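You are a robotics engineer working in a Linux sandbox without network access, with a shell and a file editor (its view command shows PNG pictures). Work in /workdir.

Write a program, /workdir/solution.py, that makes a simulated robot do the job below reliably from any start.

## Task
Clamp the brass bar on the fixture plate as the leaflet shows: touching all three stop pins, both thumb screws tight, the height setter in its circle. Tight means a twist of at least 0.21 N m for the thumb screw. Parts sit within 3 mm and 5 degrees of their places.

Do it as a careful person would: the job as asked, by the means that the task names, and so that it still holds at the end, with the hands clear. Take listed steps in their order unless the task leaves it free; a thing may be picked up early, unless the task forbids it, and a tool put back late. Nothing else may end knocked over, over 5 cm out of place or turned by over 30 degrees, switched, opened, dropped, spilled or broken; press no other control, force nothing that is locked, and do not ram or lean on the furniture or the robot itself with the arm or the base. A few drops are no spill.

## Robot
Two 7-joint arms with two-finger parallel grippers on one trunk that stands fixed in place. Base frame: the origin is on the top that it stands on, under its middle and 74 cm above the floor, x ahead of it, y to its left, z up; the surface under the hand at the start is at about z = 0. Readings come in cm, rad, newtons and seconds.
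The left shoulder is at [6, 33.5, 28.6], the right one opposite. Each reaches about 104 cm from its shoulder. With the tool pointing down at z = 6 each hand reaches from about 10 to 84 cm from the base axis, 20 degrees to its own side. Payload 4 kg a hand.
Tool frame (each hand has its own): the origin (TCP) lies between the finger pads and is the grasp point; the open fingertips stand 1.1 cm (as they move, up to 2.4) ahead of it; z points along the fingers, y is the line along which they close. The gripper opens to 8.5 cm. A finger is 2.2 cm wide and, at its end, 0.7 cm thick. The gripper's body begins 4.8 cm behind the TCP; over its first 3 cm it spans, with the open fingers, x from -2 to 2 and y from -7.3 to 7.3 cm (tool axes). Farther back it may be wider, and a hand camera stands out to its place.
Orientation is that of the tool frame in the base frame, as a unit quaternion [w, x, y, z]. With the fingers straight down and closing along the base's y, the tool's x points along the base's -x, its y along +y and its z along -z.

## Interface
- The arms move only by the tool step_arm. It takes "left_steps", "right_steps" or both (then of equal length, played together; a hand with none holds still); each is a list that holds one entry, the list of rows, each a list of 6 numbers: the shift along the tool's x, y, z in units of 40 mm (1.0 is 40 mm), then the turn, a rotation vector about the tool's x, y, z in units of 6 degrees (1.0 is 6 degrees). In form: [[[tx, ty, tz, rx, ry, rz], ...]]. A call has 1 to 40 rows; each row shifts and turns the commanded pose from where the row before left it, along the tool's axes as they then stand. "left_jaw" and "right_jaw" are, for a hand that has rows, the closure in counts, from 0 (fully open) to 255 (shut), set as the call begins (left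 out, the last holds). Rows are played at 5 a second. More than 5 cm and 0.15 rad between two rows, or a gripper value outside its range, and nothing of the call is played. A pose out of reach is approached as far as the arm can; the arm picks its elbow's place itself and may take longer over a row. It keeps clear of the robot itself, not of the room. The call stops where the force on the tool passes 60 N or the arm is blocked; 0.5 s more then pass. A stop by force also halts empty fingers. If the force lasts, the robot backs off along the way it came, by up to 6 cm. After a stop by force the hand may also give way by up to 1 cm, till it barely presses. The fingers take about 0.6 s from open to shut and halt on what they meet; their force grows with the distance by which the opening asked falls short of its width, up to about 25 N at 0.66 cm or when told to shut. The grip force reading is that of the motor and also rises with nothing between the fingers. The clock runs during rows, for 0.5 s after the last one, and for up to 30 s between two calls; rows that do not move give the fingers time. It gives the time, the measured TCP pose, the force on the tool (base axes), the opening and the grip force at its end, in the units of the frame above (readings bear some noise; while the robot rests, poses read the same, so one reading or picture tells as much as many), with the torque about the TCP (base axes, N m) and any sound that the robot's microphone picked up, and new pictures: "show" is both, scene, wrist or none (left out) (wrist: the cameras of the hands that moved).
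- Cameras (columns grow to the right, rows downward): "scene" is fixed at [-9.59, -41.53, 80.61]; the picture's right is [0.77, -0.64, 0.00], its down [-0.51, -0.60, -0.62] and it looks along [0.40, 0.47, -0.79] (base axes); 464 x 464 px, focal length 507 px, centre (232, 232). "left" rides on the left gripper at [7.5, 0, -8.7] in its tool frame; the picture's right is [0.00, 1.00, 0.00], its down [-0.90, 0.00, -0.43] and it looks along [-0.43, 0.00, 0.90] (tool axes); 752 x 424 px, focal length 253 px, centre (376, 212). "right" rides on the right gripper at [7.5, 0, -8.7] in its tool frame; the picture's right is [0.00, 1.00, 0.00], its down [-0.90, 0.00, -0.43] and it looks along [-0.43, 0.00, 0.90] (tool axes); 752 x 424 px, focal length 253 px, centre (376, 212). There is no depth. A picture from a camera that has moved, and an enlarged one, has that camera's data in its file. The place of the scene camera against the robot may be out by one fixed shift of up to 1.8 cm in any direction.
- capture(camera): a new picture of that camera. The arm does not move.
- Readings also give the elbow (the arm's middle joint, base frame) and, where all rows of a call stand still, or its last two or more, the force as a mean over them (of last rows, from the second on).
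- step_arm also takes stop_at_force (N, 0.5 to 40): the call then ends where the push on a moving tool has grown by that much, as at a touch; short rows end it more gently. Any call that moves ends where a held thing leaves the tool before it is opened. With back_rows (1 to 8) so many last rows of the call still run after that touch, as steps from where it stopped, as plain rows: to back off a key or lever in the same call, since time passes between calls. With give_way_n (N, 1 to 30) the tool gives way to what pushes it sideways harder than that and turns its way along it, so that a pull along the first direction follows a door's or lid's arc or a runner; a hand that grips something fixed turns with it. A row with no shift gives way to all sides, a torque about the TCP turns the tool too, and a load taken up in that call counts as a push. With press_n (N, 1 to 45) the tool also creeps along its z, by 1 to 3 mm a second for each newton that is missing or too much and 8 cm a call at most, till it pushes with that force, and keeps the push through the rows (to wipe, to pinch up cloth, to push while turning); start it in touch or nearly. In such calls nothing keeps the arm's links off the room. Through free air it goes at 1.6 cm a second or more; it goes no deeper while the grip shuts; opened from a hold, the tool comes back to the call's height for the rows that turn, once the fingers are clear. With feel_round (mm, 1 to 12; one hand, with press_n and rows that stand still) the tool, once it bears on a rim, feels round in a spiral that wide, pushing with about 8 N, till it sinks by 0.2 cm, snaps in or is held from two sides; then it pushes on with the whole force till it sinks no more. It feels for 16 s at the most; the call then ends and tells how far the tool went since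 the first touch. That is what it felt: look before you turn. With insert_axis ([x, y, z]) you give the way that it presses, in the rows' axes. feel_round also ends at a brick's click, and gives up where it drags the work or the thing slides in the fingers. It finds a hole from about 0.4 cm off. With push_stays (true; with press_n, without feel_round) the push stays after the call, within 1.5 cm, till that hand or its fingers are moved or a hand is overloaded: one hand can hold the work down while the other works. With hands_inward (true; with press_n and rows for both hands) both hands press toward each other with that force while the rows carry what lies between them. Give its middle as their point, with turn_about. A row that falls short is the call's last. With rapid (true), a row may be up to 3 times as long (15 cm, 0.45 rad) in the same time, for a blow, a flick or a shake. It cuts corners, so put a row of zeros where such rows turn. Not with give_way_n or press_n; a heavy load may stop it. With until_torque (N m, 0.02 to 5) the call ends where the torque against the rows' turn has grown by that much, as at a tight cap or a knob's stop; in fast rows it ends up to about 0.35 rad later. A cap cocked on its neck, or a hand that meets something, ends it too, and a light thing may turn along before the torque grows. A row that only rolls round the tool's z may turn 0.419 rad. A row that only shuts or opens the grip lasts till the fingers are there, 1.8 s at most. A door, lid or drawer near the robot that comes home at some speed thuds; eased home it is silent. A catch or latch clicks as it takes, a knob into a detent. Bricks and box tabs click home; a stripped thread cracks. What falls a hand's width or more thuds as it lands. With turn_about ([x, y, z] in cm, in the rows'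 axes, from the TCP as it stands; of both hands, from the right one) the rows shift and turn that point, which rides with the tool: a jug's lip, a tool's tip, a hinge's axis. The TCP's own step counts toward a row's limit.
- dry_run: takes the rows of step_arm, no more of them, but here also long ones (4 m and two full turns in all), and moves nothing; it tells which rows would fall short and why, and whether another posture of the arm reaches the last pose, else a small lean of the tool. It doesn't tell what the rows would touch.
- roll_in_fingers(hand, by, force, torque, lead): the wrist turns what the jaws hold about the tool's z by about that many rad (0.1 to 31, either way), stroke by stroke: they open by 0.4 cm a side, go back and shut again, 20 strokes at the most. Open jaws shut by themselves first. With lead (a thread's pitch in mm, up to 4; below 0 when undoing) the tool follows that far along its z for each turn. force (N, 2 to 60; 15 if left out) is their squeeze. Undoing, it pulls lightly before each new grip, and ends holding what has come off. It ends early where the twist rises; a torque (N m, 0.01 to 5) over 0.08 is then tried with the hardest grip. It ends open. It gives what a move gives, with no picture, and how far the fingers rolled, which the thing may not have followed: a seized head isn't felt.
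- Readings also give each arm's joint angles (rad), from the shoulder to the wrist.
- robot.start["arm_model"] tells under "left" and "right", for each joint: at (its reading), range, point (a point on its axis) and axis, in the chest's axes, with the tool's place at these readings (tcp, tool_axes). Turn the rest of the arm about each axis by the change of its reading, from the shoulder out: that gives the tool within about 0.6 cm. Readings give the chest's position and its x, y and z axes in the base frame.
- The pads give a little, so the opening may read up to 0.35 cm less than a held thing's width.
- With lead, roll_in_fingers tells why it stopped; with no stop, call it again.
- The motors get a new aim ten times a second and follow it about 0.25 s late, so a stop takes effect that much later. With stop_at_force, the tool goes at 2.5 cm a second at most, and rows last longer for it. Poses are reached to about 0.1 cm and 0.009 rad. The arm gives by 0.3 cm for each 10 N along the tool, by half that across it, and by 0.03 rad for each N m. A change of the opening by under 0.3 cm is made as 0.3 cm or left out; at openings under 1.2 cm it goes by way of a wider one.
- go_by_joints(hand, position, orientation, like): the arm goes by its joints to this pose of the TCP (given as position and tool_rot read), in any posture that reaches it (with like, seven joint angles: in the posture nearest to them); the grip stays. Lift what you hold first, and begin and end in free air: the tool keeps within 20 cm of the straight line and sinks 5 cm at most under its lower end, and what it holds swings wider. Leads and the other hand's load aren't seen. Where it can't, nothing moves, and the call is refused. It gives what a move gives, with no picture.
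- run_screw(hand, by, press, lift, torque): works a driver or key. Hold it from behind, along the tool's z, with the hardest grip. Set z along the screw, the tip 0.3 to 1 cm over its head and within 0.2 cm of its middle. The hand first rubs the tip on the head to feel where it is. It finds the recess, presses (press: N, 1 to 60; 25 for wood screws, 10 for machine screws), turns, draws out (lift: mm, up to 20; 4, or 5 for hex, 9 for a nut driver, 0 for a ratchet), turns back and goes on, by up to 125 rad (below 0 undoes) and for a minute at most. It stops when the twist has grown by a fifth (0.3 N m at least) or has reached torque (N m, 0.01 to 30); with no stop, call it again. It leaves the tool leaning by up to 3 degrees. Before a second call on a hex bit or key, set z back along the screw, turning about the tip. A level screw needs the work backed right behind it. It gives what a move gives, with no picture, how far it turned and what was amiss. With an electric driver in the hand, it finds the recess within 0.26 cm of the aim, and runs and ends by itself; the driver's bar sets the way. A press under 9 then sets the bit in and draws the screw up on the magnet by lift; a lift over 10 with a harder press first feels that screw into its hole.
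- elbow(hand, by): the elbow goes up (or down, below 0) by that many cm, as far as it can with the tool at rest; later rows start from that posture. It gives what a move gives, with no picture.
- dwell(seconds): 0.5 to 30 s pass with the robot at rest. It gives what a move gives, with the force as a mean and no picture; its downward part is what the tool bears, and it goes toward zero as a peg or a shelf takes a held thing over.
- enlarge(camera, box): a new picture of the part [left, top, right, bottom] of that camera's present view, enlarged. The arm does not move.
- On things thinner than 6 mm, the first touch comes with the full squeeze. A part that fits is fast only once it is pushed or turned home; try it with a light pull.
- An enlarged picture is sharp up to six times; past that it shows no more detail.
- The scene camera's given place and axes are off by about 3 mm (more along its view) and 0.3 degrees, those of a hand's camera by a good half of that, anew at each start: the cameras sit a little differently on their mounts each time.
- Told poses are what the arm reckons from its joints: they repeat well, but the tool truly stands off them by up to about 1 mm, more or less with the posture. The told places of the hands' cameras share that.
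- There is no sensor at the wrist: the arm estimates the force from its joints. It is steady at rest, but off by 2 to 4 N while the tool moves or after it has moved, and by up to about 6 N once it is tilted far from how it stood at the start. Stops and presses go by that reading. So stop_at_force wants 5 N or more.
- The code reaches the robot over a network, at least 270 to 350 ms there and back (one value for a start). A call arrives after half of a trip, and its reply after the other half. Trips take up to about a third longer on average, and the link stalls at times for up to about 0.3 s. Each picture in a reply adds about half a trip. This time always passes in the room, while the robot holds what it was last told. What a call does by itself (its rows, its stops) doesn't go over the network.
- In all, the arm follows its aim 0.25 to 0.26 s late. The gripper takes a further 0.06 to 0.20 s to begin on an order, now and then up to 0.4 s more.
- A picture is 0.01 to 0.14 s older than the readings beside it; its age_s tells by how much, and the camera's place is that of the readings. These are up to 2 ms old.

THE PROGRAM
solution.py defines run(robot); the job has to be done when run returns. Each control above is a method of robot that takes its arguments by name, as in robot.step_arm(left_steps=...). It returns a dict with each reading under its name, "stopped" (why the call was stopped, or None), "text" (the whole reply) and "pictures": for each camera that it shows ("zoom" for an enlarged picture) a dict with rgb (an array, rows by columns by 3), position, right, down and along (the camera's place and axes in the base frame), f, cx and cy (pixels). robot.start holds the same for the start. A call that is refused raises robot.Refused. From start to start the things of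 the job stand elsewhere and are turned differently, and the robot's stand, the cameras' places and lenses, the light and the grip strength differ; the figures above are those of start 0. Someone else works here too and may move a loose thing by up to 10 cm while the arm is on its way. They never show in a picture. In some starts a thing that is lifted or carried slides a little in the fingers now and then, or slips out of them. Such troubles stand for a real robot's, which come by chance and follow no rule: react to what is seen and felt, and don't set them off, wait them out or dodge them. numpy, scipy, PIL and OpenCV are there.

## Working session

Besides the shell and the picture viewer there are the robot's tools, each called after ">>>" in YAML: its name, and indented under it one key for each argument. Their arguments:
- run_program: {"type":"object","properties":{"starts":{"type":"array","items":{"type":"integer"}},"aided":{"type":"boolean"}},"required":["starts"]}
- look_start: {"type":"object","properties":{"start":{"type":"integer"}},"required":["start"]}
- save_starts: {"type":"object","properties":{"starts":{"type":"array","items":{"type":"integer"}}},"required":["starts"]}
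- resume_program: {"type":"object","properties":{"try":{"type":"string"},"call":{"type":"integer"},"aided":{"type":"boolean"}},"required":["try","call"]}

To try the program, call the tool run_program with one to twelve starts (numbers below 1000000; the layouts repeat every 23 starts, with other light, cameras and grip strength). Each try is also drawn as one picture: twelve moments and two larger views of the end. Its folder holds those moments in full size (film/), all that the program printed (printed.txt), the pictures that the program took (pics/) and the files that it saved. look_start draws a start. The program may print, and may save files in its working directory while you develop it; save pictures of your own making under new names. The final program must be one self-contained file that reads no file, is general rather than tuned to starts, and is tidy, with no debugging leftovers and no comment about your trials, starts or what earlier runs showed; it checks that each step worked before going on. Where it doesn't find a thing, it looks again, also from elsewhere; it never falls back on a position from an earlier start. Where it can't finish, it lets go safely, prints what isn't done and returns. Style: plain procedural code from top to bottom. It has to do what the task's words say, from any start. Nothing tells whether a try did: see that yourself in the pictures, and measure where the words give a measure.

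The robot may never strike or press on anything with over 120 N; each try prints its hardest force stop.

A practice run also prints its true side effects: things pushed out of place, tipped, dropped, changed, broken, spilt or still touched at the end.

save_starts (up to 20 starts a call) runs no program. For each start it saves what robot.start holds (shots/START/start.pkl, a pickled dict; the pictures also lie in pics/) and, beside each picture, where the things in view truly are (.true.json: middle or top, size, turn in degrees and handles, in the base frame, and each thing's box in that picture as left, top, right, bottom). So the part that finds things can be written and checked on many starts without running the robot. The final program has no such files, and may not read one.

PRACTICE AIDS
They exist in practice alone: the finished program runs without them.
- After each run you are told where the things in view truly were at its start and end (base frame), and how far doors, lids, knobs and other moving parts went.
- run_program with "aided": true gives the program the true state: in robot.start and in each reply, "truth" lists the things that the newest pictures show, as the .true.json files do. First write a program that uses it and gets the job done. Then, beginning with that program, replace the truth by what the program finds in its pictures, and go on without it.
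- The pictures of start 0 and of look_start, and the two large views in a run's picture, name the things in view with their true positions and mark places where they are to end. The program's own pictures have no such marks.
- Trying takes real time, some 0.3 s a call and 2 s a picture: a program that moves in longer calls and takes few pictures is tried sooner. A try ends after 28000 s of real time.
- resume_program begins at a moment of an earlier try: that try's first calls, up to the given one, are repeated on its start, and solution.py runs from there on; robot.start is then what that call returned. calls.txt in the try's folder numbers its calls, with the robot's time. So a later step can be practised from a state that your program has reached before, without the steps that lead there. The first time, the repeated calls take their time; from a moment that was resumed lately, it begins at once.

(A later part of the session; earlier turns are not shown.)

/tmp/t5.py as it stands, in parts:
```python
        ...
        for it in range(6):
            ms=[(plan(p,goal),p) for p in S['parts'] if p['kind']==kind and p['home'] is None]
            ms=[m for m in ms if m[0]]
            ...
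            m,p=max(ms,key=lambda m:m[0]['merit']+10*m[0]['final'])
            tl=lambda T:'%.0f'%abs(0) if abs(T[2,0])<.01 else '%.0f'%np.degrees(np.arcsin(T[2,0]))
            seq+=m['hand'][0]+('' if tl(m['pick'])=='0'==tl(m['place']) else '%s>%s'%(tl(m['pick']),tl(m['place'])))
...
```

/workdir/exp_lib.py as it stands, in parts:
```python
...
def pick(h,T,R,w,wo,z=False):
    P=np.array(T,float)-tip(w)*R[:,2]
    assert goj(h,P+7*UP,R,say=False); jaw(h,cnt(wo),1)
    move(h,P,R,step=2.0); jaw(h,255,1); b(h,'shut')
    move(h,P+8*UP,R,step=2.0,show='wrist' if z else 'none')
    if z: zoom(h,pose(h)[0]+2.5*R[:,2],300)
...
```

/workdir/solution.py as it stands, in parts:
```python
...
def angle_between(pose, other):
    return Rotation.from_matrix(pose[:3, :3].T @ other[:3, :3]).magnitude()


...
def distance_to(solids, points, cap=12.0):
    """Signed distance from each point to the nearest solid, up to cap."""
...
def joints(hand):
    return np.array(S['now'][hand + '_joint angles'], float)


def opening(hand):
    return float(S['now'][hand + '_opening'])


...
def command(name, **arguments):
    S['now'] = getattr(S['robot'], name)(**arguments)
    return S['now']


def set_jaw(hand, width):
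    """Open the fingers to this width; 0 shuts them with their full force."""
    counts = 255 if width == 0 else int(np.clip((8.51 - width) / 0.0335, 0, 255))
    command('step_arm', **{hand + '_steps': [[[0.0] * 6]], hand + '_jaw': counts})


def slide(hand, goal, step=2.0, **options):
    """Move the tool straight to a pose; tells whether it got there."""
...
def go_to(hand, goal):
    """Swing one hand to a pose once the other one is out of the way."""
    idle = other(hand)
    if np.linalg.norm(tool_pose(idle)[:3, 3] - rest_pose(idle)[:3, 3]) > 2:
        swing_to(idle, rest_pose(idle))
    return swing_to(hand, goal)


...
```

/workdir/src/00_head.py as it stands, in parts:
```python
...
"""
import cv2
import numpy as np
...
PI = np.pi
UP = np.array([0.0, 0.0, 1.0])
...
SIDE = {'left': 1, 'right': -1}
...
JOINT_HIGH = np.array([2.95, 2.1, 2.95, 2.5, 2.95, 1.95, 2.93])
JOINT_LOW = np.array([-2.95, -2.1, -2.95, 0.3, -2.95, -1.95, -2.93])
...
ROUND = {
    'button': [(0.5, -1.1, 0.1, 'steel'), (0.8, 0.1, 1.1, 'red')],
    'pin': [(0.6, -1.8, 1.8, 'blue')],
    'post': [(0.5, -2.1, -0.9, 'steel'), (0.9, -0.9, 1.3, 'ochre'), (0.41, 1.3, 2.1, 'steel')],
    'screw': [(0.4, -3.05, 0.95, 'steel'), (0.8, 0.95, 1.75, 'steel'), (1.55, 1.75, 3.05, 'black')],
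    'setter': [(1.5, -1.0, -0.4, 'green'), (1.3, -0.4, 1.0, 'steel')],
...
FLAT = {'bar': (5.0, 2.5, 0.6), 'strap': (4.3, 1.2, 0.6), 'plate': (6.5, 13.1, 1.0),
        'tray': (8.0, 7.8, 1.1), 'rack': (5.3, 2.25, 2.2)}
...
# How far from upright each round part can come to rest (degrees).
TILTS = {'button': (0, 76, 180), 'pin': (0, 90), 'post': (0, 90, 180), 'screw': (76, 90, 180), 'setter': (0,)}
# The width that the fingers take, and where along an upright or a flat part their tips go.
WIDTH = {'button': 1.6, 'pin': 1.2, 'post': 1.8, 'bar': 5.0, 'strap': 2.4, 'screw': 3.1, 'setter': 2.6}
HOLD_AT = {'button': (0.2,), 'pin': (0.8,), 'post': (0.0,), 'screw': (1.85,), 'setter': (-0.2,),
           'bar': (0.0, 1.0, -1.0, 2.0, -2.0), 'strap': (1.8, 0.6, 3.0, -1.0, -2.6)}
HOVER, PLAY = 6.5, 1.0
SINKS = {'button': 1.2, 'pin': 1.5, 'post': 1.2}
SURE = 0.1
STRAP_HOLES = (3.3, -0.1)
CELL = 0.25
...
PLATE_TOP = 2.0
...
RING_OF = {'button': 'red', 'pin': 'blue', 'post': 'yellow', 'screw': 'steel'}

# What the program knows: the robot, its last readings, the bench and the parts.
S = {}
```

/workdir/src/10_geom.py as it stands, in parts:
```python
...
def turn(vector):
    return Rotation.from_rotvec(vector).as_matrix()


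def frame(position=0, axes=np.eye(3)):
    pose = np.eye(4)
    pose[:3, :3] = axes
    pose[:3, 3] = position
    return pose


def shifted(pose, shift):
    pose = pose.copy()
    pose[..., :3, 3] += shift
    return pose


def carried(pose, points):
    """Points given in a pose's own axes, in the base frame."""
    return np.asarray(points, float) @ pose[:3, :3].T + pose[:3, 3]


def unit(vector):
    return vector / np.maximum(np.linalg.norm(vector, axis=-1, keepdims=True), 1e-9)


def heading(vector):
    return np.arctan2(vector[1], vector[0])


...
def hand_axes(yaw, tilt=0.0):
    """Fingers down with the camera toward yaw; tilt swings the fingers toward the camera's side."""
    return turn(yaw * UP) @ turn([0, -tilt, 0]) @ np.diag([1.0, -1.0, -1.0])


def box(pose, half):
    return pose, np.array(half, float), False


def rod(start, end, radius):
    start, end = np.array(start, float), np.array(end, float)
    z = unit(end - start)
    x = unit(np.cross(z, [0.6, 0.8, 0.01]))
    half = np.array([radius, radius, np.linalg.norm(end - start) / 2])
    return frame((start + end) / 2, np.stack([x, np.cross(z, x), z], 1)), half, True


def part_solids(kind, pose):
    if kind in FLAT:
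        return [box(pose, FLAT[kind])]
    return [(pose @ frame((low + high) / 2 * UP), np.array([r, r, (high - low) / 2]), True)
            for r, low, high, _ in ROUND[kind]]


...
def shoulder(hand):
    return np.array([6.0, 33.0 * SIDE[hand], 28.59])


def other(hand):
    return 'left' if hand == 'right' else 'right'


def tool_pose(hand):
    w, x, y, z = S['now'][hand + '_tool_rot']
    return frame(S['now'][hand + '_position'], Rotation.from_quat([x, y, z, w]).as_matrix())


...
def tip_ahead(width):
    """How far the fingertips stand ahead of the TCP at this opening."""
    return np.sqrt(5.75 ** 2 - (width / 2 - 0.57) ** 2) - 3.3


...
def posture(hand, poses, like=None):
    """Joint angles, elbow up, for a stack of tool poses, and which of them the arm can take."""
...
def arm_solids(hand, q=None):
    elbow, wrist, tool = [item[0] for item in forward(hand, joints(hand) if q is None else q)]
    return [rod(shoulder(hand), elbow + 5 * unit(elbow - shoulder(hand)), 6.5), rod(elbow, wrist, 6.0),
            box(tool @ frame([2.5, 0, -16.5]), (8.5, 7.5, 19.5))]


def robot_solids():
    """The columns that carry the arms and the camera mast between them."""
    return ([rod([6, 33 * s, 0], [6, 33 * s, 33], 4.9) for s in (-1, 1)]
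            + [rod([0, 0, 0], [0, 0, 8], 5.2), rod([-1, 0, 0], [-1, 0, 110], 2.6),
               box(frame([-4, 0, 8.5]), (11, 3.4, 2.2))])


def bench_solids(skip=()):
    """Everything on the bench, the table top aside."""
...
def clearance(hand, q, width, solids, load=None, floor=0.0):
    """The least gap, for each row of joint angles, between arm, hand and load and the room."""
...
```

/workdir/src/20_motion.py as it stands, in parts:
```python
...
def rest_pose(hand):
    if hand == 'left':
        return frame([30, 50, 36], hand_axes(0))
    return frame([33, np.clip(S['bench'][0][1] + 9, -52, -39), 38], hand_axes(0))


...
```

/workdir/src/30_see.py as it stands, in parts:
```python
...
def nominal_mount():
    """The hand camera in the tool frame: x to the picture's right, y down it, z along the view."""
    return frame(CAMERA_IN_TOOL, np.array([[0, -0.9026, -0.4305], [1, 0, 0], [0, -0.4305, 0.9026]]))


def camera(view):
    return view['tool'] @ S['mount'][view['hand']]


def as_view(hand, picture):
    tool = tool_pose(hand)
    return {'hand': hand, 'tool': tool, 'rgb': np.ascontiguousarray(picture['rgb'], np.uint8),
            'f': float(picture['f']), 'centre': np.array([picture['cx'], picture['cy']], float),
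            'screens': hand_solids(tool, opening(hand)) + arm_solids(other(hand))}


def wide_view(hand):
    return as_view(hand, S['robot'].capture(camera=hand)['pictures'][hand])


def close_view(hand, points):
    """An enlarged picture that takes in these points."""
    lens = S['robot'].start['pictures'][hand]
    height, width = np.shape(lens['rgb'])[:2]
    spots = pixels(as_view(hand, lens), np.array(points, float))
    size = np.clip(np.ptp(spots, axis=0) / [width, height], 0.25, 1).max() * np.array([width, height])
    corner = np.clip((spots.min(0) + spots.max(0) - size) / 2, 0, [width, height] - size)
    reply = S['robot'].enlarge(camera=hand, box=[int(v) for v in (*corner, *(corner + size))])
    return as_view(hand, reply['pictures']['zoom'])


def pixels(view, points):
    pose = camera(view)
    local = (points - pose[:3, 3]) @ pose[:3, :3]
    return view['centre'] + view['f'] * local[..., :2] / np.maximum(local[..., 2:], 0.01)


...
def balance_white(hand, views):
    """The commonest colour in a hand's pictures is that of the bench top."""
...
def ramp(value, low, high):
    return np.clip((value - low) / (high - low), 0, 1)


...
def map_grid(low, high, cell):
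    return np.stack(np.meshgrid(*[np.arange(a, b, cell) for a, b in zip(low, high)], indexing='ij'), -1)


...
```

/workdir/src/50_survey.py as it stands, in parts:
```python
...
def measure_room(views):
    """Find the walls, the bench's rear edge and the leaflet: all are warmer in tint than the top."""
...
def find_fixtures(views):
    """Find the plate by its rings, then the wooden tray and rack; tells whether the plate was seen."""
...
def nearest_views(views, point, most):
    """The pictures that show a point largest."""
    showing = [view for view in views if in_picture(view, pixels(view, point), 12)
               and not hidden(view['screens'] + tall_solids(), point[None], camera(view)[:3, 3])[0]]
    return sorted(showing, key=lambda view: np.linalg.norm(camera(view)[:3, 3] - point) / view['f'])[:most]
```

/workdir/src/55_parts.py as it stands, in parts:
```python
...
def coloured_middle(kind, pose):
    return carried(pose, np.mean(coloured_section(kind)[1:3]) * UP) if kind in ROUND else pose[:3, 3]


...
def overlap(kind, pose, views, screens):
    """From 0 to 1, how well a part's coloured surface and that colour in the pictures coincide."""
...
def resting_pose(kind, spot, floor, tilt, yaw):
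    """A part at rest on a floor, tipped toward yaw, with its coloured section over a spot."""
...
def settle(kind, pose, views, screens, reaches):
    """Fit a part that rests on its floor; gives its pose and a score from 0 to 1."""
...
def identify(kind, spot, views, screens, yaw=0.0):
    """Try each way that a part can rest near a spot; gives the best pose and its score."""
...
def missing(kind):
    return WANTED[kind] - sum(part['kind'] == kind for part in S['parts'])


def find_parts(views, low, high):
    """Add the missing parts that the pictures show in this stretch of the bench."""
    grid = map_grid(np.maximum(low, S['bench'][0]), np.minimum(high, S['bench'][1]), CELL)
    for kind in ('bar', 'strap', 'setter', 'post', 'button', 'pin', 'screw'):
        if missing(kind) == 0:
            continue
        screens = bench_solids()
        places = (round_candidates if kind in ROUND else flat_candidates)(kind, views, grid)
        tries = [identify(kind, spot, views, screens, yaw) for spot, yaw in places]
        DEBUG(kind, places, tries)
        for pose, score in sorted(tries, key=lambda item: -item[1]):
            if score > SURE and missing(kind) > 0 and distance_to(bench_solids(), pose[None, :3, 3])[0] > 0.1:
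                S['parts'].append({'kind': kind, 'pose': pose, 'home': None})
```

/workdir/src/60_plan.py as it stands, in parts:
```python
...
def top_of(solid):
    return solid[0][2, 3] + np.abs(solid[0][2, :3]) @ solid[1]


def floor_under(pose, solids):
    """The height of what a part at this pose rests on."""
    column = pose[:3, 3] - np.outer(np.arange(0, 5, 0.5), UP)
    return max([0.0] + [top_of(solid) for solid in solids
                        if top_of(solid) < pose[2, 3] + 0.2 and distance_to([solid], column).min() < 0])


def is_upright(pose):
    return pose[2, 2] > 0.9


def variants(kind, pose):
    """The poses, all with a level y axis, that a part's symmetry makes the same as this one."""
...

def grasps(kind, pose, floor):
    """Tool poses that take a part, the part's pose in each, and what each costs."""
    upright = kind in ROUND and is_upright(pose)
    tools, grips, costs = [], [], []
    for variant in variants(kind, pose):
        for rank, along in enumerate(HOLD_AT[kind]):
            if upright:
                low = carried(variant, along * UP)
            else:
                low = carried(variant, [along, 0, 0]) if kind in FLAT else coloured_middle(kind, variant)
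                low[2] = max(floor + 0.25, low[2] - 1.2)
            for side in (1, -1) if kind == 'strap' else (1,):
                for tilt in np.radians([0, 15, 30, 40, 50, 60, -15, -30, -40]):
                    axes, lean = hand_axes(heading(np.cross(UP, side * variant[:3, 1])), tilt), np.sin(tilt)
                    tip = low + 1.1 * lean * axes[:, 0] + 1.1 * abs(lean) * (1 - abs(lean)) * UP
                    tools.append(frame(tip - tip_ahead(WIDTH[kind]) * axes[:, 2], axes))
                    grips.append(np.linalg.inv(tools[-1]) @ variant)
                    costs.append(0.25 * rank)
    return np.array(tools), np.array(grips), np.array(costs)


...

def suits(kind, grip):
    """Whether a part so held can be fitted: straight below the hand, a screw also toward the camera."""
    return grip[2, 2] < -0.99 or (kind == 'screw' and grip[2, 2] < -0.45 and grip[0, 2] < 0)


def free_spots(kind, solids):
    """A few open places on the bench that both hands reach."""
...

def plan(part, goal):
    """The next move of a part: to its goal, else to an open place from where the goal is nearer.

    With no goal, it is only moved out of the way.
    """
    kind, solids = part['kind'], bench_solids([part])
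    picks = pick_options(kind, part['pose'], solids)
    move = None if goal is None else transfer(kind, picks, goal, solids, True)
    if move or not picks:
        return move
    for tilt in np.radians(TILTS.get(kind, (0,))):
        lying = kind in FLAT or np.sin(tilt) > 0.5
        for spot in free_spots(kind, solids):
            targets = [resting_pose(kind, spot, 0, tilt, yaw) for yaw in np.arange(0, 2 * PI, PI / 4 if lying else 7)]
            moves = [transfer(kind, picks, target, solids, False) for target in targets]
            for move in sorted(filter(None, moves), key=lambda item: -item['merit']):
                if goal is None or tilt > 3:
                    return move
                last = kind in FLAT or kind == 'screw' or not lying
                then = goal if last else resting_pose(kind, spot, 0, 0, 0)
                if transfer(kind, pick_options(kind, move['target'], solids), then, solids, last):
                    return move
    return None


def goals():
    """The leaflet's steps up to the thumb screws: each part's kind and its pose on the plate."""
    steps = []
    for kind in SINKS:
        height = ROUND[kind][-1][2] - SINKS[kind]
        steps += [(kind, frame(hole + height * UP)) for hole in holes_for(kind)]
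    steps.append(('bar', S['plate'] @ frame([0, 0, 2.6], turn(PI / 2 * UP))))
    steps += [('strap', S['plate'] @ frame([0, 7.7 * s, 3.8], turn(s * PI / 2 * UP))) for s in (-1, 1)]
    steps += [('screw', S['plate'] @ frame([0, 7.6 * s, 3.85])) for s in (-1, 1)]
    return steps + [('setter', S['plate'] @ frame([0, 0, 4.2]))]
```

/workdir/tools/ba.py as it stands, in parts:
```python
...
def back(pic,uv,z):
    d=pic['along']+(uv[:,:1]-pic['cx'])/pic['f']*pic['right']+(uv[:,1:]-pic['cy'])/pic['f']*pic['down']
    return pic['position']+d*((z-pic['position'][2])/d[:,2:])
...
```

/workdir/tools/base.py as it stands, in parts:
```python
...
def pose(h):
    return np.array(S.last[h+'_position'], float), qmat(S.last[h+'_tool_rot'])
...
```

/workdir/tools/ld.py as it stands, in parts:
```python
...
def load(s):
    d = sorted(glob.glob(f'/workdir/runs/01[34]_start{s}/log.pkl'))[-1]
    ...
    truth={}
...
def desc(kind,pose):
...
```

```bash
cd /workdir; python3 - <<'E'
p='/workdir/src/10_geom.py'; t=open(p).read()
t=t.replace("""rod([0, 0, 0], [0, 0, 8], 5.2), rod([-1, 0, 0], [-1, 0, 110], 2.6),
               box(frame([-4, 0, 8.5]), (11, 3.4, 2.2))])""","""rod([0, 0, 0], [0, 0, 8.6], 5.2), rod([-1, 0, 0], [-1, 0, 110], 2.6),
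               box(frame([-4, 0, 9.65]), (11.3, 2.9, 1.05))])""")
t=t.replace("""elbow + 5 * unit(elbow - shoulder(hand)), 6.5)""","""elbow + 5 * unit(elbow - shoulder(hand)), 6.0)""")
open(p,'w').write(t)
p='/workdir/src/00_head.py'; t=open(p).read()
t=t.replace("'button': (0, 76, 180)","'button': (0, 90, 76, 180)").replace("'screw': (76, 90, 180)","'screw': (90, 76, 180)")
t=t.replace("import cv2","import itertools\n\nimport cv2")
open(p,'w').write(t)

p='/workdir/src/60_plan.py'; t=open(p).read()
a=t.index("def grasps("); b=t.index("def suits(")
t=t[:a]+'''def pinches(kind, pose, floor, cramped):
    """Where fingers can close on a part: its pose, their lowest point, their line, the width, a cost."""
    found = []
    for variant in variants(kind, pose):
        across, on_end = variant[:3, 1], kind in ROUND and abs(pose[2, 2]) > 0.9
        places = [(carried(variant, [along, 0, 0]) if kind in FLAT else coloured_middle(kind, variant),
                   across, WIDTH[kind], 0.25 * rank) for rank, along in enumerate(HOLD_AT[kind])]
        if cramped and kind == 'screw' and not on_end:
            places.append((carried(variant, -0.3 * UP), across, 0.8, 0.3))
        elif cramped and kind in ROUND and not on_end:
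            places.append((variant[:3, 3].copy(), variant[:3, 2], 2 * ROUND[kind][-1][2] + 0.3, 0.3))
        for low, line_of, width, cost in places:
            if on_end and is_upright(pose):
                low = carried(variant, HOLD_AT[kind][0] * UP)
            else:
                low[2] = max(floor + 0.25, low[2] - 1.2)
            for skew in (0, 0.3, -0.3) if cramped and not on_end else (0,):
                for side in (1, -1) if kind == 'strap' or line_of is not across else (1,):
                    found.append((variant, low, heading(side * line_of) + skew,
                                  width + 1.5 * abs(skew), cost + 2 * abs(skew)))
    return found


def grasps(kind, pose, floor, cramped):
    """Ways to take a part. In a cramped place these include skewed, off-centre and rolled ones."""
    found = []
    for variant, low, line_of, width, cost in pinches(kind, pose, floor, cramped):
        rolls = (0, 0.15, -0.15) if cramped and 2 < width < 4 else (0,)
        for tilt, shift, roll in itertools.product(np.radians([0, 15, 30, 40, 50, 60, -15, -30, -40]),
                                                   (0, 0.7, -0.7) if cramped else (0,), rolls):
            ahead, lean = hand_axes(line_of + PI / 2)[:, 0], np.sin(tilt)
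            axes = turn(roll * ahead) @ hand_axes(line_of + PI / 2, tilt)
            tip = (low + shift * ahead + 1.1 * lean * axes[:, 0]
                   + (1.1 * abs(lean) * (1 - abs(lean)) + abs(roll) * (width / 2 + 1)) * UP)
            tool = frame(tip - tip_ahead(width) * axes[:, 2], axes)
            found.append({'pick': tool, 'grip': np.linalg.inv(tool) @ variant, 'width': width,
                          'open': width + (0.7 if cramped else PLAY), 'cramped': cramped,
                          'away': -HOVER * axes[:, 2] if cramped else HOVER * UP,
                          'merit': -cost - 0.7 * abs(shift) - 3 * abs(roll)})
    return found


def merits(hand, tools, aways, width, solids, floor):
    """How good each tool pose is to come down to; minus infinity where that cannot be done."""
    idle = other(hand)
    solids = [solid for solid in solids if top_of(solid) > floor + 0.05]
    solids += arm_solids(idle, posture(idle, rest_pose(idle)[None])[0])
    lowest, possible = posture(hand, tools)
    gaps = np.where(possible & (tools[:, 2, 2] < -0.46), 1.4, -np.inf)
    for share in (0, 0.3, 0.6, 1):
        alive = np.flatnonzero(gaps > 0.15)
        if len(alive) == 0:
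            break
        q, possible = posture(hand, shifted(tools, share * aways)[alive])
        possible &= np.abs(q - lowest[alive]).max(1) < 0.7
        gap = clearance(hand, q, width, solids, floor=floor) - 0.4 * share ** 2
        gaps[alive] = np.where(possible, np.minimum(gaps[alive], gap), -np.inf)
    strain = ramp(np.minimum(lowest - JOINT_LOW, JOINT_HIGH - lowest), 0.2, 0).sum(1)
    return np.where(gaps > 0.15, 3 * np.sqrt(np.abs(gaps)) + 2 * tools[:, 2, 2] ** 2 - 0.5 * strain, -np.inf)


def pick_options(kind, pose, solids, cramped=False):
    """For each hand and each way to hold a part, the best way to pick it up."""
    floor = floor_under(pose, solids)
    ways, options = grasps(kind, pose, floor, cramped), []
    for hand, width in itertools.product(SIDE, {way['open'] for way in ways}):
        group = [way for way in ways if way['open'] == width]
        tools, aways = (np.array([way[key] for way in group]) for key in ('pick', 'away'))
        change = shifted(tools, aways) - tool_pose(hand)
        travel = np.linalg.norm(change[:, :3, 3], axis=1) / 3 + 2 * np.linalg.norm(change[:, :3, :3], axis=(1, 2))
        merit = merits(hand, tools, aways, width, solids, floor) - 0.5 * np.minimum(travel, 1) - 0.02 * travel
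        options += [dict(way, hand=hand, merit=way['merit'] + gain)
                    for way, gain in zip(group, merit) if np.isfinite(gain)]
    best = {}
    for option in sorted(options, key=lambda item: -item['merit']):
        best.setdefault((option['hand'], *np.round(option['grip'][:3, 2:].ravel(), 2)), option)
    return list(best.values())[:12 if cramped else None]


def transfer(kind, picks, target, solids, final):
    """The best of the picks from which the part can be put down at a target, or None."""
    poses = np.array(variants(kind, target))
    moves = []
    for hand in SIDE:
        usable = [pick for pick in picks if pick['hand'] == hand and (not final or suits(kind, pick['grip']))]
        if not usable:
            continue
        tools = np.concatenate([poses @ np.linalg.inv(pick['grip']) for pick in usable])
        starts = np.repeat(posture(hand, np.array([pick['pick'] for pick in usable]))[0], len(poses), 0)
        merit = (merits(hand, tools, HOVER * UP, usable[0]['open'], solids, floor_under(target, solids))
                 + np.repeat([pick['merit'] for pick in usable], len(poses))
                 - 0.05 * np.abs(posture(hand, tools)[0] - starts).max(1))
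        i = merit.argmax()
        if np.isfinite(merit[i]):
            moves.append(dict(usable[i // len(poses)], place=tools[i], target=poses[i % len(poses)],
                              merit=merit[i], final=final))
    return max(moves, key=lambda move: move['merit'], default=None)


'''+t[b:]
a=t.index("def plan("); b=t.index("def goals(")
t=t[:a]+'''def staging(kind, picks, tilt, goal, solids):
    """A move that leaves a part at this tilt on an open place from where it can go on, or None."""
    lying = kind in FLAT or np.sin(tilt) > 0.5
    last = kind in FLAT or kind == 'screw' or not lying
    for spot in free_spots(kind, solids):
        targets = [resting_pose(kind, spot, 0, tilt, yaw) for yaw in np.arange(8 if lying else 1) * PI / 4]
        moves = [transfer(kind, picks, target, solids, False) for target in targets]
        for move in sorted(filter(None, moves), key=lambda item: -item['merit']):
            then = goal if last else resting_pose(kind, spot, 0, 0, 0)
            if goal is None or tilt > 3 or transfer(kind, pick_options(kind, move['target'], solids),
                                                    then, solids, last):
                return move
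    return None


def plan(part, goal, ignored=()):
    """The next move of a part: to its goal, else to an open place from where the goal is nearer.

    With no goal, it is only moved out of the way.
    """
    kind, solids = part['kind'], bench_solids([part, *ignored])
    picks = pick_options(kind, part['pose'], solids)
    move = transfer(kind, picks, goal, solids, True) if picks and goal is not None else None
    present = np.arccos(np.clip(part['pose'][2, 2], -1, 1))
    for tilt in [angle for angle in np.radians(TILTS.get(kind, (0,))) if angle in (0, PI / 2)] + [present]:
        if picks and move is None:
            move = staging(kind, picks, tilt, goal, solids)
    return move or staging(kind, pick_options(kind, part['pose'], solids, True), present, goal, solids)


def next_move(kind, goal):
    """The part to move next for a step, and how: one of this kind, else one that is in the way."""
    loose = [part for part in S['parts'] if part['home'] is None]
    blocked = [part for part in loose if goal is not None and is_in_the_way(part, goal)]
    options = [(part, plan(part, goal if part['kind'] == kind else None)) for part in blocked]
    if not any(move for _, move in options):
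        options = [(part, plan(part, goal)) for part in loose if part['kind'] == kind and not is_buried(part)]
    options = [(part, move) for part, move in options if move]
    if options:
        return max(options, key=lambda item: item[1]['merit'] + 10 * item[1]['final'] - 10 * item[1]['cramped'])
    for part in [part for part in loose if part['kind'] == kind]:
        apart = [np.linalg.norm(item['pose'][:3, 3] - part['pose'][:3, 3]) for item in loose]
        near = [loose[i] for i in np.argsort(apart)[1:] if apart[i] < 22]
        for count in range(1, len(near) + 1):
            if plan(part, goal, near[:count]):
                for blocker in near[count - 1::-1]:
                    move = plan(blocker, None)
                    if move:
                        return blocker, move
                break
    return None, None


def is_in_the_way(part, goal):
    """Whether a loose part lies on the plate, other than at this goal."""
    return floor_under(part['pose'], S['fixed']['plate']) > 0


def is_buried(part):
    """Whether another part rests on this one."""
    solids = part_solids(part['kind'], part['pose'])
    return any(floor_under(item['pose'], solids) > 0 for item in S['parts'] if item is not part)


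'''+t[b:]
open(p,'w').write(t)
p='/tmp/t5.py'; t=open(p).read()
a=t.index("            ms=[(plan"); b=t.index("            tl=lambda")
t=t[:a]+'''            p,m=next_move(kind,goal)
            if not m: seq+='FAIL'+str([desc(kind,p['pose']) for p in S['parts'] if p['kind']==kind and p['home'] is None]); break
            if p['kind']!=kind: seq+='[%s]'%p['kind']
            if m['cramped']: seq+='C'
'''+t[b:]
open(p,'w').write(t)
E
export OMP_NUM_THREADS=1 OPENBLAS_NUM_THREADS=1; (python3 /tmp/t5.py 0 1 2 3 4 5 6 7 8 9 10 11 > /tmp/o1 2>&1 & python3 /tmp/t5.py 12 13 14 15 16 17 18 19 20 21 22 > /tmp/o2 2>&1; wait); cat /tmp/o1 /tmp/o2
```

```text
0 4s l r l-15>60r l l r r l l l r rr40>-50 l15>15l30>-60 l-15>-15r
1 2s r r r l r r l r r-30>-30l r l l40>-50 l30>-60 r
2 3s r r l r l l l l r-15>-15r l l r40>-50 r30>-60 r-30>-30r
3 4s l r15>15r r-30>-30r l r l r l r r r-15>-15r r30>-60 lr30>-60 l
4 4s l l r r r l-15>-15r l r l-15>-15l r r l60>-30 Cl-15>-15l30>-46 r
5 4s l r r-30>-30r l l-15>-15r l-40>50r r l r r r l-30>-30l30>-60 lr30>-60 l
6 7s r l-15>-15rrrrr rrrrrr l l l l r l r r l60>-30 rl30>-60 l-30>-30r
7 4s r l r l r-15>-15l l-30>60r r l r r l r50>-40 r15>15l40>-50 l-30>-30r
8 9s r llllll llllll l r r15>15r l l r-15>-15r r r r-15>-15r40>-50 Cl-15>-15r60>-30 l
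9 3s [post]lr l l-40>-40l r l l-15>-15r l rl l l r-30>-30l l60>-30 r-15>-15r50>-40 r
10 5s r r r-30>-30r l l50>-40r Crr-30>60r l r l r r l30>-60 rr50>-40 r
11 2s l r r30>30r l l r r l15>15r l r r l40>-50 l40>-50 r
12 3s r l r l l r-15>-15r r r-15>-15l r r r l30>-60 lr30>-60 r
13 3s r r r l r r r Cll50>-40l r l r-15>-15r lr30>-60 r-40>-40l40>-50 r
14 4s r r-40>50l r60>60l r l l-15>-15l r l r l r-30>-30r r30>-60 r30>-60 r
15 3s r r r r l r l l-30>-30l l l r-30>-30r l40>-50 r30>-60 r
16 3s l r r15>15r r r r l r50>-40r l r l r50>-40 r40>-50 l
17 5s r r Cll-30>45r l l l-15>-15r r r-30>-30r l15>15r r r l50>-40 r-30>-30l30>-60 r
18 3s l l r50>-40r r r l r l15>15l l l l30>30r l60>-30 r30>-60 r
19 5s r r Cl-30>-30l r r r r-15>-15r r-15>-15l r r l l-15>-15l50>-40 Clr40>-50 r
20 4s l r rl50>-40r r l r-15>-15r r l l r l r30>-60 rr30>-60 l
21 5s l l llllll r r l-40>-40l l r-15>-15l r l r l40>-50 rl30>-60 l
22 4s r r Clr r l r r r-15>-15l r-30>-30r r r l60>-30 l50>-40 l
```

```bash
cd /workdir; python3 - <<'E'
p='/workdir/src/60_plan.py'; t=open(p).read()
t=t.replace('''        starts = np.repeat(posture''','''        if kind in ROUND and abs(target[2, 2]) < 0.9:
            tips = tools[:, 2, 3] + tip_ahead(WIDTH[kind]) * tools[:, 2, 2] - 1.1 * np.abs(tools[:, 2, 0])
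            tools[:, 2, 3] += np.clip(0.22 - tips, 0, 0.5)
        starts = np.repeat(posture''')
t=t.replace('''                 - 0.05 * np.abs(posture(hand, tools)[0] - starts).max(1))''','''                 + 2 * final * tools[:, 2, 2] ** 2 - 0.05 * np.abs(posture(hand, tools)[0] - starts).max(1))''')
t=t.replace("grip[2, 2] < -0.45 and","grip[2, 2] < -0.6 and")
t=t.replace('''    blocked = [part for part in loose if goal is not None and is_in_the_way(part, goal)]
''','''    blocked = [part for part in loose if floor_under(part['pose'], S['fixed']['plate']) > 0]
''')
a=t.index("def is_in_the_way("); b=t.index("def is_buried(")
t=t[:a]+t[b:]
open(p,'w').write(t)

p='/workdir/src/00_head.py'; t=open(p).read()
t=t.replace("SURE = 0.1\n","""# The least score at which a part counts as seen.
SURE = {'button': 0.16, 'pin': 0.2, 'post': 0.12, 'bar': 0.18, 'strap': 0.27, 'screw': 0.09, 'setter': 0.08}
""")
t=t.replace("\n# What the program knows","""
# Where each hand looks over the bench from: x, y to its own side, yaw and tilt in degrees.
STATIONS = [(32, 12, 180, 10), (20, 8, 195, 25), (34, 12, 270, 10), (36, 12, 0, 15), (36, 34, 0, 15),
            (32, 35, 90, 20), (32, 35, 150, 25)]

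# What the program knows""")
open(p,'w').write(t)

p='/workdir/src/55_parts.py'; t=open(p).read()
a=t.index("def find_parts(")
t=t[:a]+'''def find_parts(views, low, high, strictness=1.0):
    """Add the missing parts that the pictures show in this stretch of the bench."""
    grid = map_grid(np.maximum(low, S['bench'][0]), np.minimum(high, S['bench'][1]), CELL)
    for kind in ('bar', 'strap', 'setter', 'post', 'button', 'pin', 'screw'):
        if missing(kind) == 0 or grid.size == 0:
            continue
        screens = bench_solids()
        places = (round_candidates if kind in ROUND else flat_candidates)(kind, views, grid)
        tries = [identify(kind, spot, views, screens, yaw) for spot, yaw in places]
        note('tries', kind, [(pose, round(score, 2)) for pose, score in tries if score > 0.05])
        for pose, score in sorted(tries, key=lambda item: -item[1]):
            if score < strictness * SURE[kind] or missing(kind) == 0:
                break
            refuted = any(item == kind and np.linalg.norm(place - pose[:3, 3]) < 1.5 for item, place in S['absent'])
            if not refuted and distance_to(bench_solids(), pose[None, :3, 3])[0] > 0.1:
                S['parts'].append({'kind': kind, 'pose': pose, 'home': None})


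def overview(shift=0.0):
    """Pictures of the whole bench from both hands."""
    views = []
    for hand, side in SIDE.items():
        set_jaw(hand, 0)
        for x, y, yaw, tilt in STATIONS:
            if go_to(hand, frame([x + shift, y * side, 30], hand_axes(np.radians(yaw * side), np.radians(tilt)))):
                views.append(wide_view(hand))
    return views


def survey():
    """Find the room, the plate and the parts; tells whether the plate was found."""
    views = []
    for shift in (0, 3):
        views += overview(shift)
        for hand in SIDE:
            balance_white(hand, views)
        measure_room(views)
        if find_fixtures(views):
            find_parts(views, *S['bench'])
            return True
    return False


def views_of(place, count):
    """Pictures of a place on the bench from above, from several sides."""
    axes = [hand_axes(yaw, tilt) for yaw in np.arange(0, 2 * PI, PI / 6) for tilt in (0, 0.3, -0.3, 0.6)]
    tools = np.array([frame([*place[:2], 1] - 19 * item[:, 2], item) for item in axes])
    views, used = [], np.zeros(len(tools))
    for _ in range(count + 2):
        merit = np.array([merits(hand, tools, 0 * UP, opening(hand), bench_solids(), 0) - used
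                          - 0.1 * np.abs(posture(hand, tools)[0] - joints(hand)).max(1)
                          - 0.02 * np.linalg.norm(tool_pose(hand)[:3, 3] - place) for hand in SIDE])
        which, i = np.unravel_index(merit.argmax(), merit.shape)
        if len(views) == count or not np.isfinite(merit[which, i]):
            break
        used += 3 * np.abs(tools[:, :3, 1] @ tools[i, :3, 1]) ** 2
        if go_to(list(SIDE)[which], tools[i]):
            views.append(wide_view(list(SIDE)[which]))
    return views


def look_round(place):
    """Look again at the loose parts round a place, and for the missing ones."""
    note('look round', place)
    views = views_of(place, 2)
    for part in list(S['parts']):
        spot = coloured_middle(part['kind'], part['pose'])
        if part['home'] is None and np.linalg.norm(spot - place) < 14 and nearest_views(views, spot, 1):
            score = settle(part['kind'], part['pose'], views, bench_solids([part]), (0.3, 0.2, 0.15))[1]
            if score < 0.6 * SURE[part['kind']]:
                forget(part)
    if views:
        find_parts(views, place[:2] - 18, place[:2] + 18)


def forget(part):
    note('forget', part['kind'], part['pose'])
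    S['parts'] = [item for item in S['parts'] if item is not part]


'''
open(p,'w').write(t)

p='/workdir/src/30_see.py'; t=open(p).read()
a=t.index("def close_view("); b=t.index("def pixels(")
t=t[:a]+'''def close_view(hand, points, margin):
    """An enlarged picture that takes in these points and a margin (cm) round them."""
    lens = as_view(hand, S['robot'].start['pictures'][hand])
    whole = np.array(lens['rgb'].shape[1::-1])
    spots = pixels(lens, np.vstack([np.array(points) + margin * side * camera(lens)[:3, axis]
                                    for side in (-1, 1) for axis in (0, 1)]))
    size = np.clip(np.ptp(spots, axis=0) / whole, 0.2, 1).max() * whole
    corner = np.clip((spots.min(0) + spots.max(0) - size) / 2, 0, whole - size)
    reply = S['robot'].enlarge(camera=hand, box=[int(v) for v in (*corner, *(corner + size))])
    return as_view(hand, reply['pictures']['zoom'])


'''+t[b:]
open(p,'w').write(t)
E
cat > src/70_handle.py <<'E'
# ---------------------------------------------------------------- handling parts

def ends_of(kind, pose):
    return carried(pose, np.outer((-1, 1), [FLAT[kind][0], 0, 0] if kind in FLAT else ROUND[kind][-1][2] * UP))


def inspect(hand, part):
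    """Look closely at a loose part and set its pose right; tells whether it is still there."""
    kind, screens = part['kind'], bench_solids([part])
    view = close_view(hand, ends_of(kind, part['pose']), WIDTH[kind] / 2 + 2.2)
    kept, kept_score = settle(kind, part['pose'], [view], screens, (0.6, 0.45, 0.3, 0.2, 0.12, 0.1))
    pose, score = identify(kind, coloured_middle(kind, kept if kept_score > SURE[kind] else part['pose']),
                           [view], screens, heading(kept[:3, 0]))
    note('inspect', kind, part['pose'], 'kept', kept, round(kept_score, 2), 'best', pose, round(score, 2))
    if score < 1.12 * kept_score:
        pose, score = kept, kept_score
    if score < SURE[kind]:
        return False
    part['pose'] = pose
    return True


def hover_of(move):
    return shifted(move['pick'], move['away'])


def approach(part, move, goal):
    """Bring a hand over a part, as it truly lies; gives the move as then planned, or None."""
    for _ in range(4):
        hand = move['hand']
        if not go_to(hand, hover_of(move)):
            return None
        set_jaw(hand, move['open'])
        if not inspect(hand, part):
            place = part['pose'][:3, 3]
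            S['absent'].append((part['kind'], place))
            forget(part)
            look_round(place)
            return None
        move = plan(part, goal)
        if move is None or (move['hand'] == hand and angle_between(tool_pose(hand), move['pick']) < 0.35
                            and np.linalg.norm(tool_pose(hand)[:3, 3] - hover_of(move)[:3, 3]) < 2):
            return move
    return None


def still_holds(hand):
    return abs(opening(hand) - S['gripped']) < 0.35


def let_go(hand, width, away):
    """Open the fingers and draw back."""
    set_jaw(hand, width)
    S['held'] = None
    slide(hand, shifted(tool_pose(hand), away), 1.2)


def take(part, move):
    """Come down on a part, grip and lift it; tells whether the hand then holds it."""
    hand = move['hand']
    if abs(opening(hand) - move['open']) > 0.25:
        set_jaw(hand, move['open'])
    reached = slide(hand, hover_of(move)) and slide(hand, move['pick'], 0.4, stop_at_force=10)
    if reached:
        set_jaw(hand, 0)
    note('take', part['kind'], reached, opening(hand), tool_pose(hand)[:3, 3] - move['pick'][:3, 3])
    if not reached or abs(opening(hand) - move['width']) > 0.5:
        let_go(hand, move['open'], hover_of(move)[:3, 3] - tool_pose(hand)[:3, 3])
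        return False
    S.update(held=part, gripped=opening(hand), grip=np.linalg.inv(tool_pose(hand)) @ move['pick'] @ move['grip'])
    if not move['cramped']:
        S['grip'][1, 3] = 0
    slide(hand, shifted(tool_pose(hand), move['away']), 1.0)
    return still_holds(hand)


def lower(hand, pose, force=8):
    """Come down to a pose, the last of the way slowly; gives by how much the tool stays above it."""
    near = shifted(pose, UP)
    if tool_pose(hand)[2, 3] < near[2, 3] + 0.3 or slide(hand, near, 0.5, stop_at_force=10):
        slide(hand, shifted(pose, -0.1 * UP), 0.15, stop_at_force=force)
    note('lower', round(tool_pose(hand)[2, 3] - pose[2, 3], 2), S['now'][hand + '_contact_force'], opening(hand))
    return tool_pose(hand)[2, 3] - pose[2, 3]


def set_down(part, move):
    """Leave the held part on an open place; tells whether it is there."""
    hand = move['hand']
    lower(hand, move['place'])
    held = still_holds(hand)
    part['pose'] = move['target']
    let_go(hand, move['open'] + 0.6, HOVER * UP)
    return held


def sighted_shift(view, anchor):
    """By how much a picture shows the plate, or a fitted part, off its known place."""
    kind, pose = ('plate', S['plate']) if anchor is None else (anchor['kind'], anchor['pose'])
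    screens = [solid for solid in bench_solids([anchor]) if top_of(solid) > PLATE_TOP + 0.1]
    if S['held']:
        screens += part_solids(S['held']['kind'], view['tool'] @ S['grip'])
    seen, agreement = fit(kind, pose, [view], (0.15, 0.15, 1e-3, 1e-4, 1e-4, 1e-3), (0.3, 0.2, 0.12, 0.08), screens)
    note('shift', kind, (seen - pose)[:3, 3], round(agreement, 2))
    return (seen - pose)[:3, 3] * (agreement > 0.15)


def aim(hand, target, anchor):
    """Look at the held part over its target; gives the tool pose that puts it there."""
    kind, tool = S['held']['kind'], tool_pose(hand)
    held = tool @ S['grip']
    view = close_view(hand, [*ends_of(kind, held), *ends_of(kind, target)], WIDTH[kind] / 2 + 2.2)
    pivot = carried(tool, (tip_ahead(opening(hand)) - 0.5) * UP)
    doubt = (0.3, 0.1, 0.04, 0.01, 0.06, 0.01)
    seen, agreement = fit(kind, held, [view], doubt, (0.4, 0.3, 0.2, 0.12, 0.08), axes=tool[:3, :3], pivot=pivot)
    note('aim', kind, ((seen - held)[:3, 3] @ tool[:3, :3]), np.degrees(Rotation.from_matrix(seen[:3, :3] @ held[:3, :3].T).as_rotvec() @ tool[:3, :3]), round(agreement, 2))
    if agreement > 0.2:
        held, S['grip'] = seen, np.linalg.inv(tool) @ seen
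    target = shifted(target, sighted_shift(view, anchor))
    if kind in ROUND:
        target[:3, :3] = turn(np.cross(held[:3, 2], UP)) @ held[:3, :3]
    return target @ np.linalg.inv(S['grip'])


def feel_for_hole(hand):
    """Press the held part down and feel round for its hole."""
    command('step_arm', **{hand + '_steps': [[[0.0] * 6] * 3]}, press_n=8, feel_round=3,
            insert_axis=[*map(float, -tool_pose(hand)[2, :3])])
    note('feel', S['now']['stopped'])


def insert(hand, target, depth, anchor):
    """Bring the held part down on its target, which it enters by this depth; tells whether it did."""
    pose = aim(hand, target, anchor)
    for _ in range(3):
        above = shifted(pose, (depth + 0.7) * UP)
        if not slide(hand, above, 0.5, stop_at_force=10) and tool_pose(hand)[2, 3] > above[2, 3]:
            slide(hand, shifted(tool_pose(hand), 0.7 * UP))
        if not still_holds(hand):
            return False
        pose = aim(hand, target, anchor)
        slide(hand, shifted(pose, (tool_pose(hand) - pose)[2, 3] * UP))
        short = lower(hand, pose, 6)
        if short > max(depth - 0.35, 0.25) and depth > 0 and still_holds(hand):
            feel_for_hole(hand)
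            short = tool_pose(hand)[2, 3] - pose[2, 3]
        if short < max(depth - 0.35, 0.25) or depth == 0:
            return still_holds(hand)
    return False


def is_seated(hand, part, target):
    """Look at a part just let go; tells whether it sits at its target."""
    kind = part['kind']
    view = close_view(hand, ends_of(kind, target), WIDTH[kind] / 2 + 2.5)
    part['pose'] = target
    shift = sighted_shift(view, None)
    screens = bench_solids([part])
    doubt = (0.05, 0.05, 0.5, 1e-4, 1e-4, 1e-4) if kind in RING_OF else (0.4, 0.4, 1e-3, 1e-4, 1e-4, 0.05)
    seen, agreement = fit(kind, shifted(target, shift), [view], doubt, (0.5, 0.35, 0.2, 0.12, 0.08), screens)
    score = agreement * (1.0 if kind == 'strap' else overlap(kind, seen, [view], screens))
    part['pose'] = shifted(seen, -shift)
    note('seated', kind, (part['pose'] - target)[:3, 3], round(np.degrees(angle_between(seen, target)), 1), round(score, 2))
    return score > SURE[kind] and np.linalg.norm((part['pose'] - target)[:3, 3]) < 0.25


def install(part, move):
    """Fit the held part at its goal; tells whether it sits there."""
    hand, kind, target = move['hand'], part['kind'], move['target']
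    depth = {**SINKS, 'strap': 0.8, 'screw': 3.5}.get(kind, 0.0)
    anchor = fitted('strap', target) if kind == 'screw' else None
    short_of_pins = -0.2 * (S['plate'][:3, 0] + S['plate'][:3, 1]) * (kind == 'bar')
    if not insert(hand, shifted(target, short_of_pins), depth, anchor):
        return False
    if kind == 'bar':
        set_jaw(hand, 6.0)
        S['held'] = None
        push_bar(hand)
    let_go(hand, move['open'], HOVER * UP)
    return is_seated(hand, part, target)


def fitted(kind, near):
    return min((part for part in S['parts'] if part['kind'] == kind and part['home'] is not None),
               key=lambda part: np.linalg.norm((part['pose'] - near)[:3, 3]))


def push_bar(hand):
    """With one open finger, press the bar to the two pins at its side and slide it to the third."""
    start, (ahead, along) = tool_pose(hand), S['plate'][:3, :2].T
    slide(hand, shifted(start, 1.3 * ahead), 0.1, stop_at_force=12)
    note('push', (tool_pose(hand) - start)[:3, 3], S['now'][hand + '_contact_force'], opening(hand))
    slide(hand, shifted(tool_pose(hand), 0.55 * along), 0.1)
    note('drag', (tool_pose(hand) - start)[:3, 3], S['now'][hand + '_contact_force'], opening(hand))
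    slide(hand, shifted(tool_pose(hand), (0.2 - (tool_pose(hand) - start)[:3, 3] @ ahead) * ahead), 0.2)


def recover(hand, part):
    """After a failed move: put down what the hand still holds, else look for the part."""
    if S['held'] is not None and still_holds(hand):
        slide(hand, shifted(tool_pose(hand), 3 * UP), 1.0)
        raise RuntimeError('still held')
    S['held'] = None
    place = tool_pose(hand)[:3, 3] * [1, 1, 0]
    forget(part)
    look_round(place)


def fit_part(kind, goal):
    """Do one step of the leaflet; tells whether a part of this kind then sits at its goal."""
    surveys = 0
    for _ in range(16):
        part, move = next_move(kind, goal)
        if move is None:
            if surveys == 2:
                return False
            surveys += 1
            find_parts(overview(2.0 * surveys), *S['bench'], strictness=1 / surveys)
            continue
        move = approach(part, move, goal if part['kind'] == kind else None)
        if move is None:
            continue
        hand = move['hand']
        note('move', part['kind'], hand, move['pick'], move['place'], move['final'], move['cramped'])
        if not (take(part, move) and go_to(hand, shifted(move['place'], HOVER * UP)) and still_holds(hand)
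                and (install if move['final'] else set_down)(part, move)):
            recover(hand, part)
        elif move['final']:
            part['home'] = goal
            return True
    return False


E
cat > src/90_run.py <<'E'
def run(robot):
    S.update(robot=robot, now=robot.start, parts=[], held=None, absent=[], white={},
             mount={hand: nominal_mount() for hand in SIDE}, bench=(np.array([0, -48.0]), np.array([62, 50.0])),
             fixed={'unseen': [box(frame([70, 0, 0]), (25, 45, 24)), box(frame([72, 0, 100]), (10, 200, 100)),
                               box(frame([0, -62, 100]), (200, 10, 100))]})
    if not survey():
        print('Not done: the fixture plate was not found.')
        return
    for kind, goal in goals():
        note('step', kind)
        if not fit_part(kind, goal):
            print('Not done: the', kind)
            return
E
cat > tools/dev.py <<'E'


# ================= dev only
import pickle, time, traceback, os
DEV = {'calls': 0, 'truth': {}, 'log': None, 'looks': []}
NAMES = {'rest button': 'button', 'stop pin': 'pin', 'heel post': 'post', 'brass bar': 'bar', 'clamp strap': 'strap', 'thumb screw': 'screw', 'height setter': 'setter'}
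def _fmt(a):
    if isinstance(a, np.ndarray) and a.shape == (4, 4):
        tilt = np.degrees(np.arccos(np.clip(a[2, 2], -1, 1))); v = a[:3, 0] if abs(a[2, 2]) > .95 or a[2, 2] < -.45 else -a[:3, 2]
        return '(%.2f,%.2f,%.2f t%.0f y%.0f)' % (*a[:3, 3], tilt, np.degrees(heading(v)))
    if isinstance(a, np.ndarray): return '[' + ' '.join('%.2f' % v for v in a.ravel()) + ']'
    if isinstance(a, (list, tuple)): return '[' + ' '.join(_fmt(x) for x in a) + ']'
    if isinstance(a, (float, np.floating)): return '%.2f' % a
    return str(a)
def note(*a):
    extra = ''
    if a[0] in ('inspect', 'seated', 'aim') and DEV.get('last'):
        c = [t for t in DEV['last'] if NAMES.get(t['name']) == a[1]]
        if c:
            t = min(c, key=lambda t: np.linalg.norm(np.array(t['centre']) - tool_pose(DEV['hand'])[:3, 3] * [1, 1, .5]))
            extra = ' TRUE %s t%d y%d' % (t['centre'], t['tilt'], t['yaw'])
    DEV['log'].write('%4d %6.1f %s%s\n' % (DEV['calls'], S['now']['time_s'], ' '.join(_fmt(x) for x in a), extra)); DEV['log'].flush()
    if a[0] == 'step':
        pickle.dump(_snap(), open('S_%d.pkl' % DEV['calls'], 'wb'))
def _snap():
    return pickle.loads(pickle.dumps({k: ({a: b for a, b in v.items() if a not in ('pictures', 'truth')} if k == 'now' else v) for k, v in S.items() if k != 'robot'}))
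class _Robot:
    def __init__(self, robot): self.r = robot; self.start = robot.start; self.Refused = robot.Refused
    def __getattr__(self, name):
        def call(**k):
            DEV['calls'] += 1
            try: r = getattr(self.r, name)(**k)
            except self.Refused as e:
                note('REFUSED', name, str(e)[:150]); raise
            if name in ('enlarge', 'capture'):
                DEV['last'] = r.get('truth'); DEV['hand'] = k['camera']
                pic = list(r['pictures'].values())[0]
                pickle.dump((DEV['calls'], k['camera'], {a: b for a, b in pic.items() if a != 'rgb'}, _snap(), r.get('truth')), DEV['lookfile']); DEV['lookfile'].flush()
            elif r['stopped']: note('  stopped', name, r['stopped'][:110])
            return r
        return call
_run = run
def run(robot):
    DEV['log'] = open('log.txt', 'w'); DEV['lookfile'] = open('looks.pkl', 'wb')
    try: (dev_main if 'dev_main' in globals() else _run)(_Robot(robot))
    except Exception:
        DEV['log'].write(traceback.format_exc()); print('CRASH', traceback.format_exc()[-300:])
    DEV['log'].write('cpu %.0f\n' % time.process_time()); DEV['log'].close()
def resume(robot, path, calls):
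    S.update(pickle.load(open(path, 'rb'))); DEV['calls'] = calls
    if not robot.start.get('pictures') or len(robot.start['pictures']) < 3:
        robot.start = dict(robot.start, pictures={h: dict(rgb=np.zeros((424, 752, 3), np.uint8), f=252.9, cx=376, cy=212) for h in SIDE})
    S['robot'] = robot
E
cat > build.sh <<'E'
#!/bin/bash
# build.sh final | build.sh dev [extra.py]
cd /workdir
if [ "$1" = final ]; then cat src/*.py | grep -v '^ *note(' > solution.py; else cat src/*.py tools/dev.py $2 > solution.py; fi
python3 -m py_compile solution.py && wc -l solution.py
E
chmod +x build.sh; ./build.sh dev
export OMP_NUM_THREADS=1; python3 /tmp/t5.py 6 8 21 0 1
```

```text
1561 solution.py
6 4s r l-15>-15r-30>-30l l60>-30r50>-40r l l l l r l r r l60>-30 rr40>-50 l-30>-30r
8 5s r r15>15l l60>-30r-40>50r l r r15>15r l l r-15>-15r r r lr40>-50 Cl30>30r40>-50 l
21 4s l l r60>-30l-40>50r r r l-40>-40r l r-15>-15l r l r l40>-50 r15>15r40>-50 l
0 4s l r l-15>60r l l r r l l l r rr40>-50 l15>15l40>-50 l-15>-15r
1 3s r r r l r r l r r-30>-30l r l l40>-50 rl40>-50 r
```

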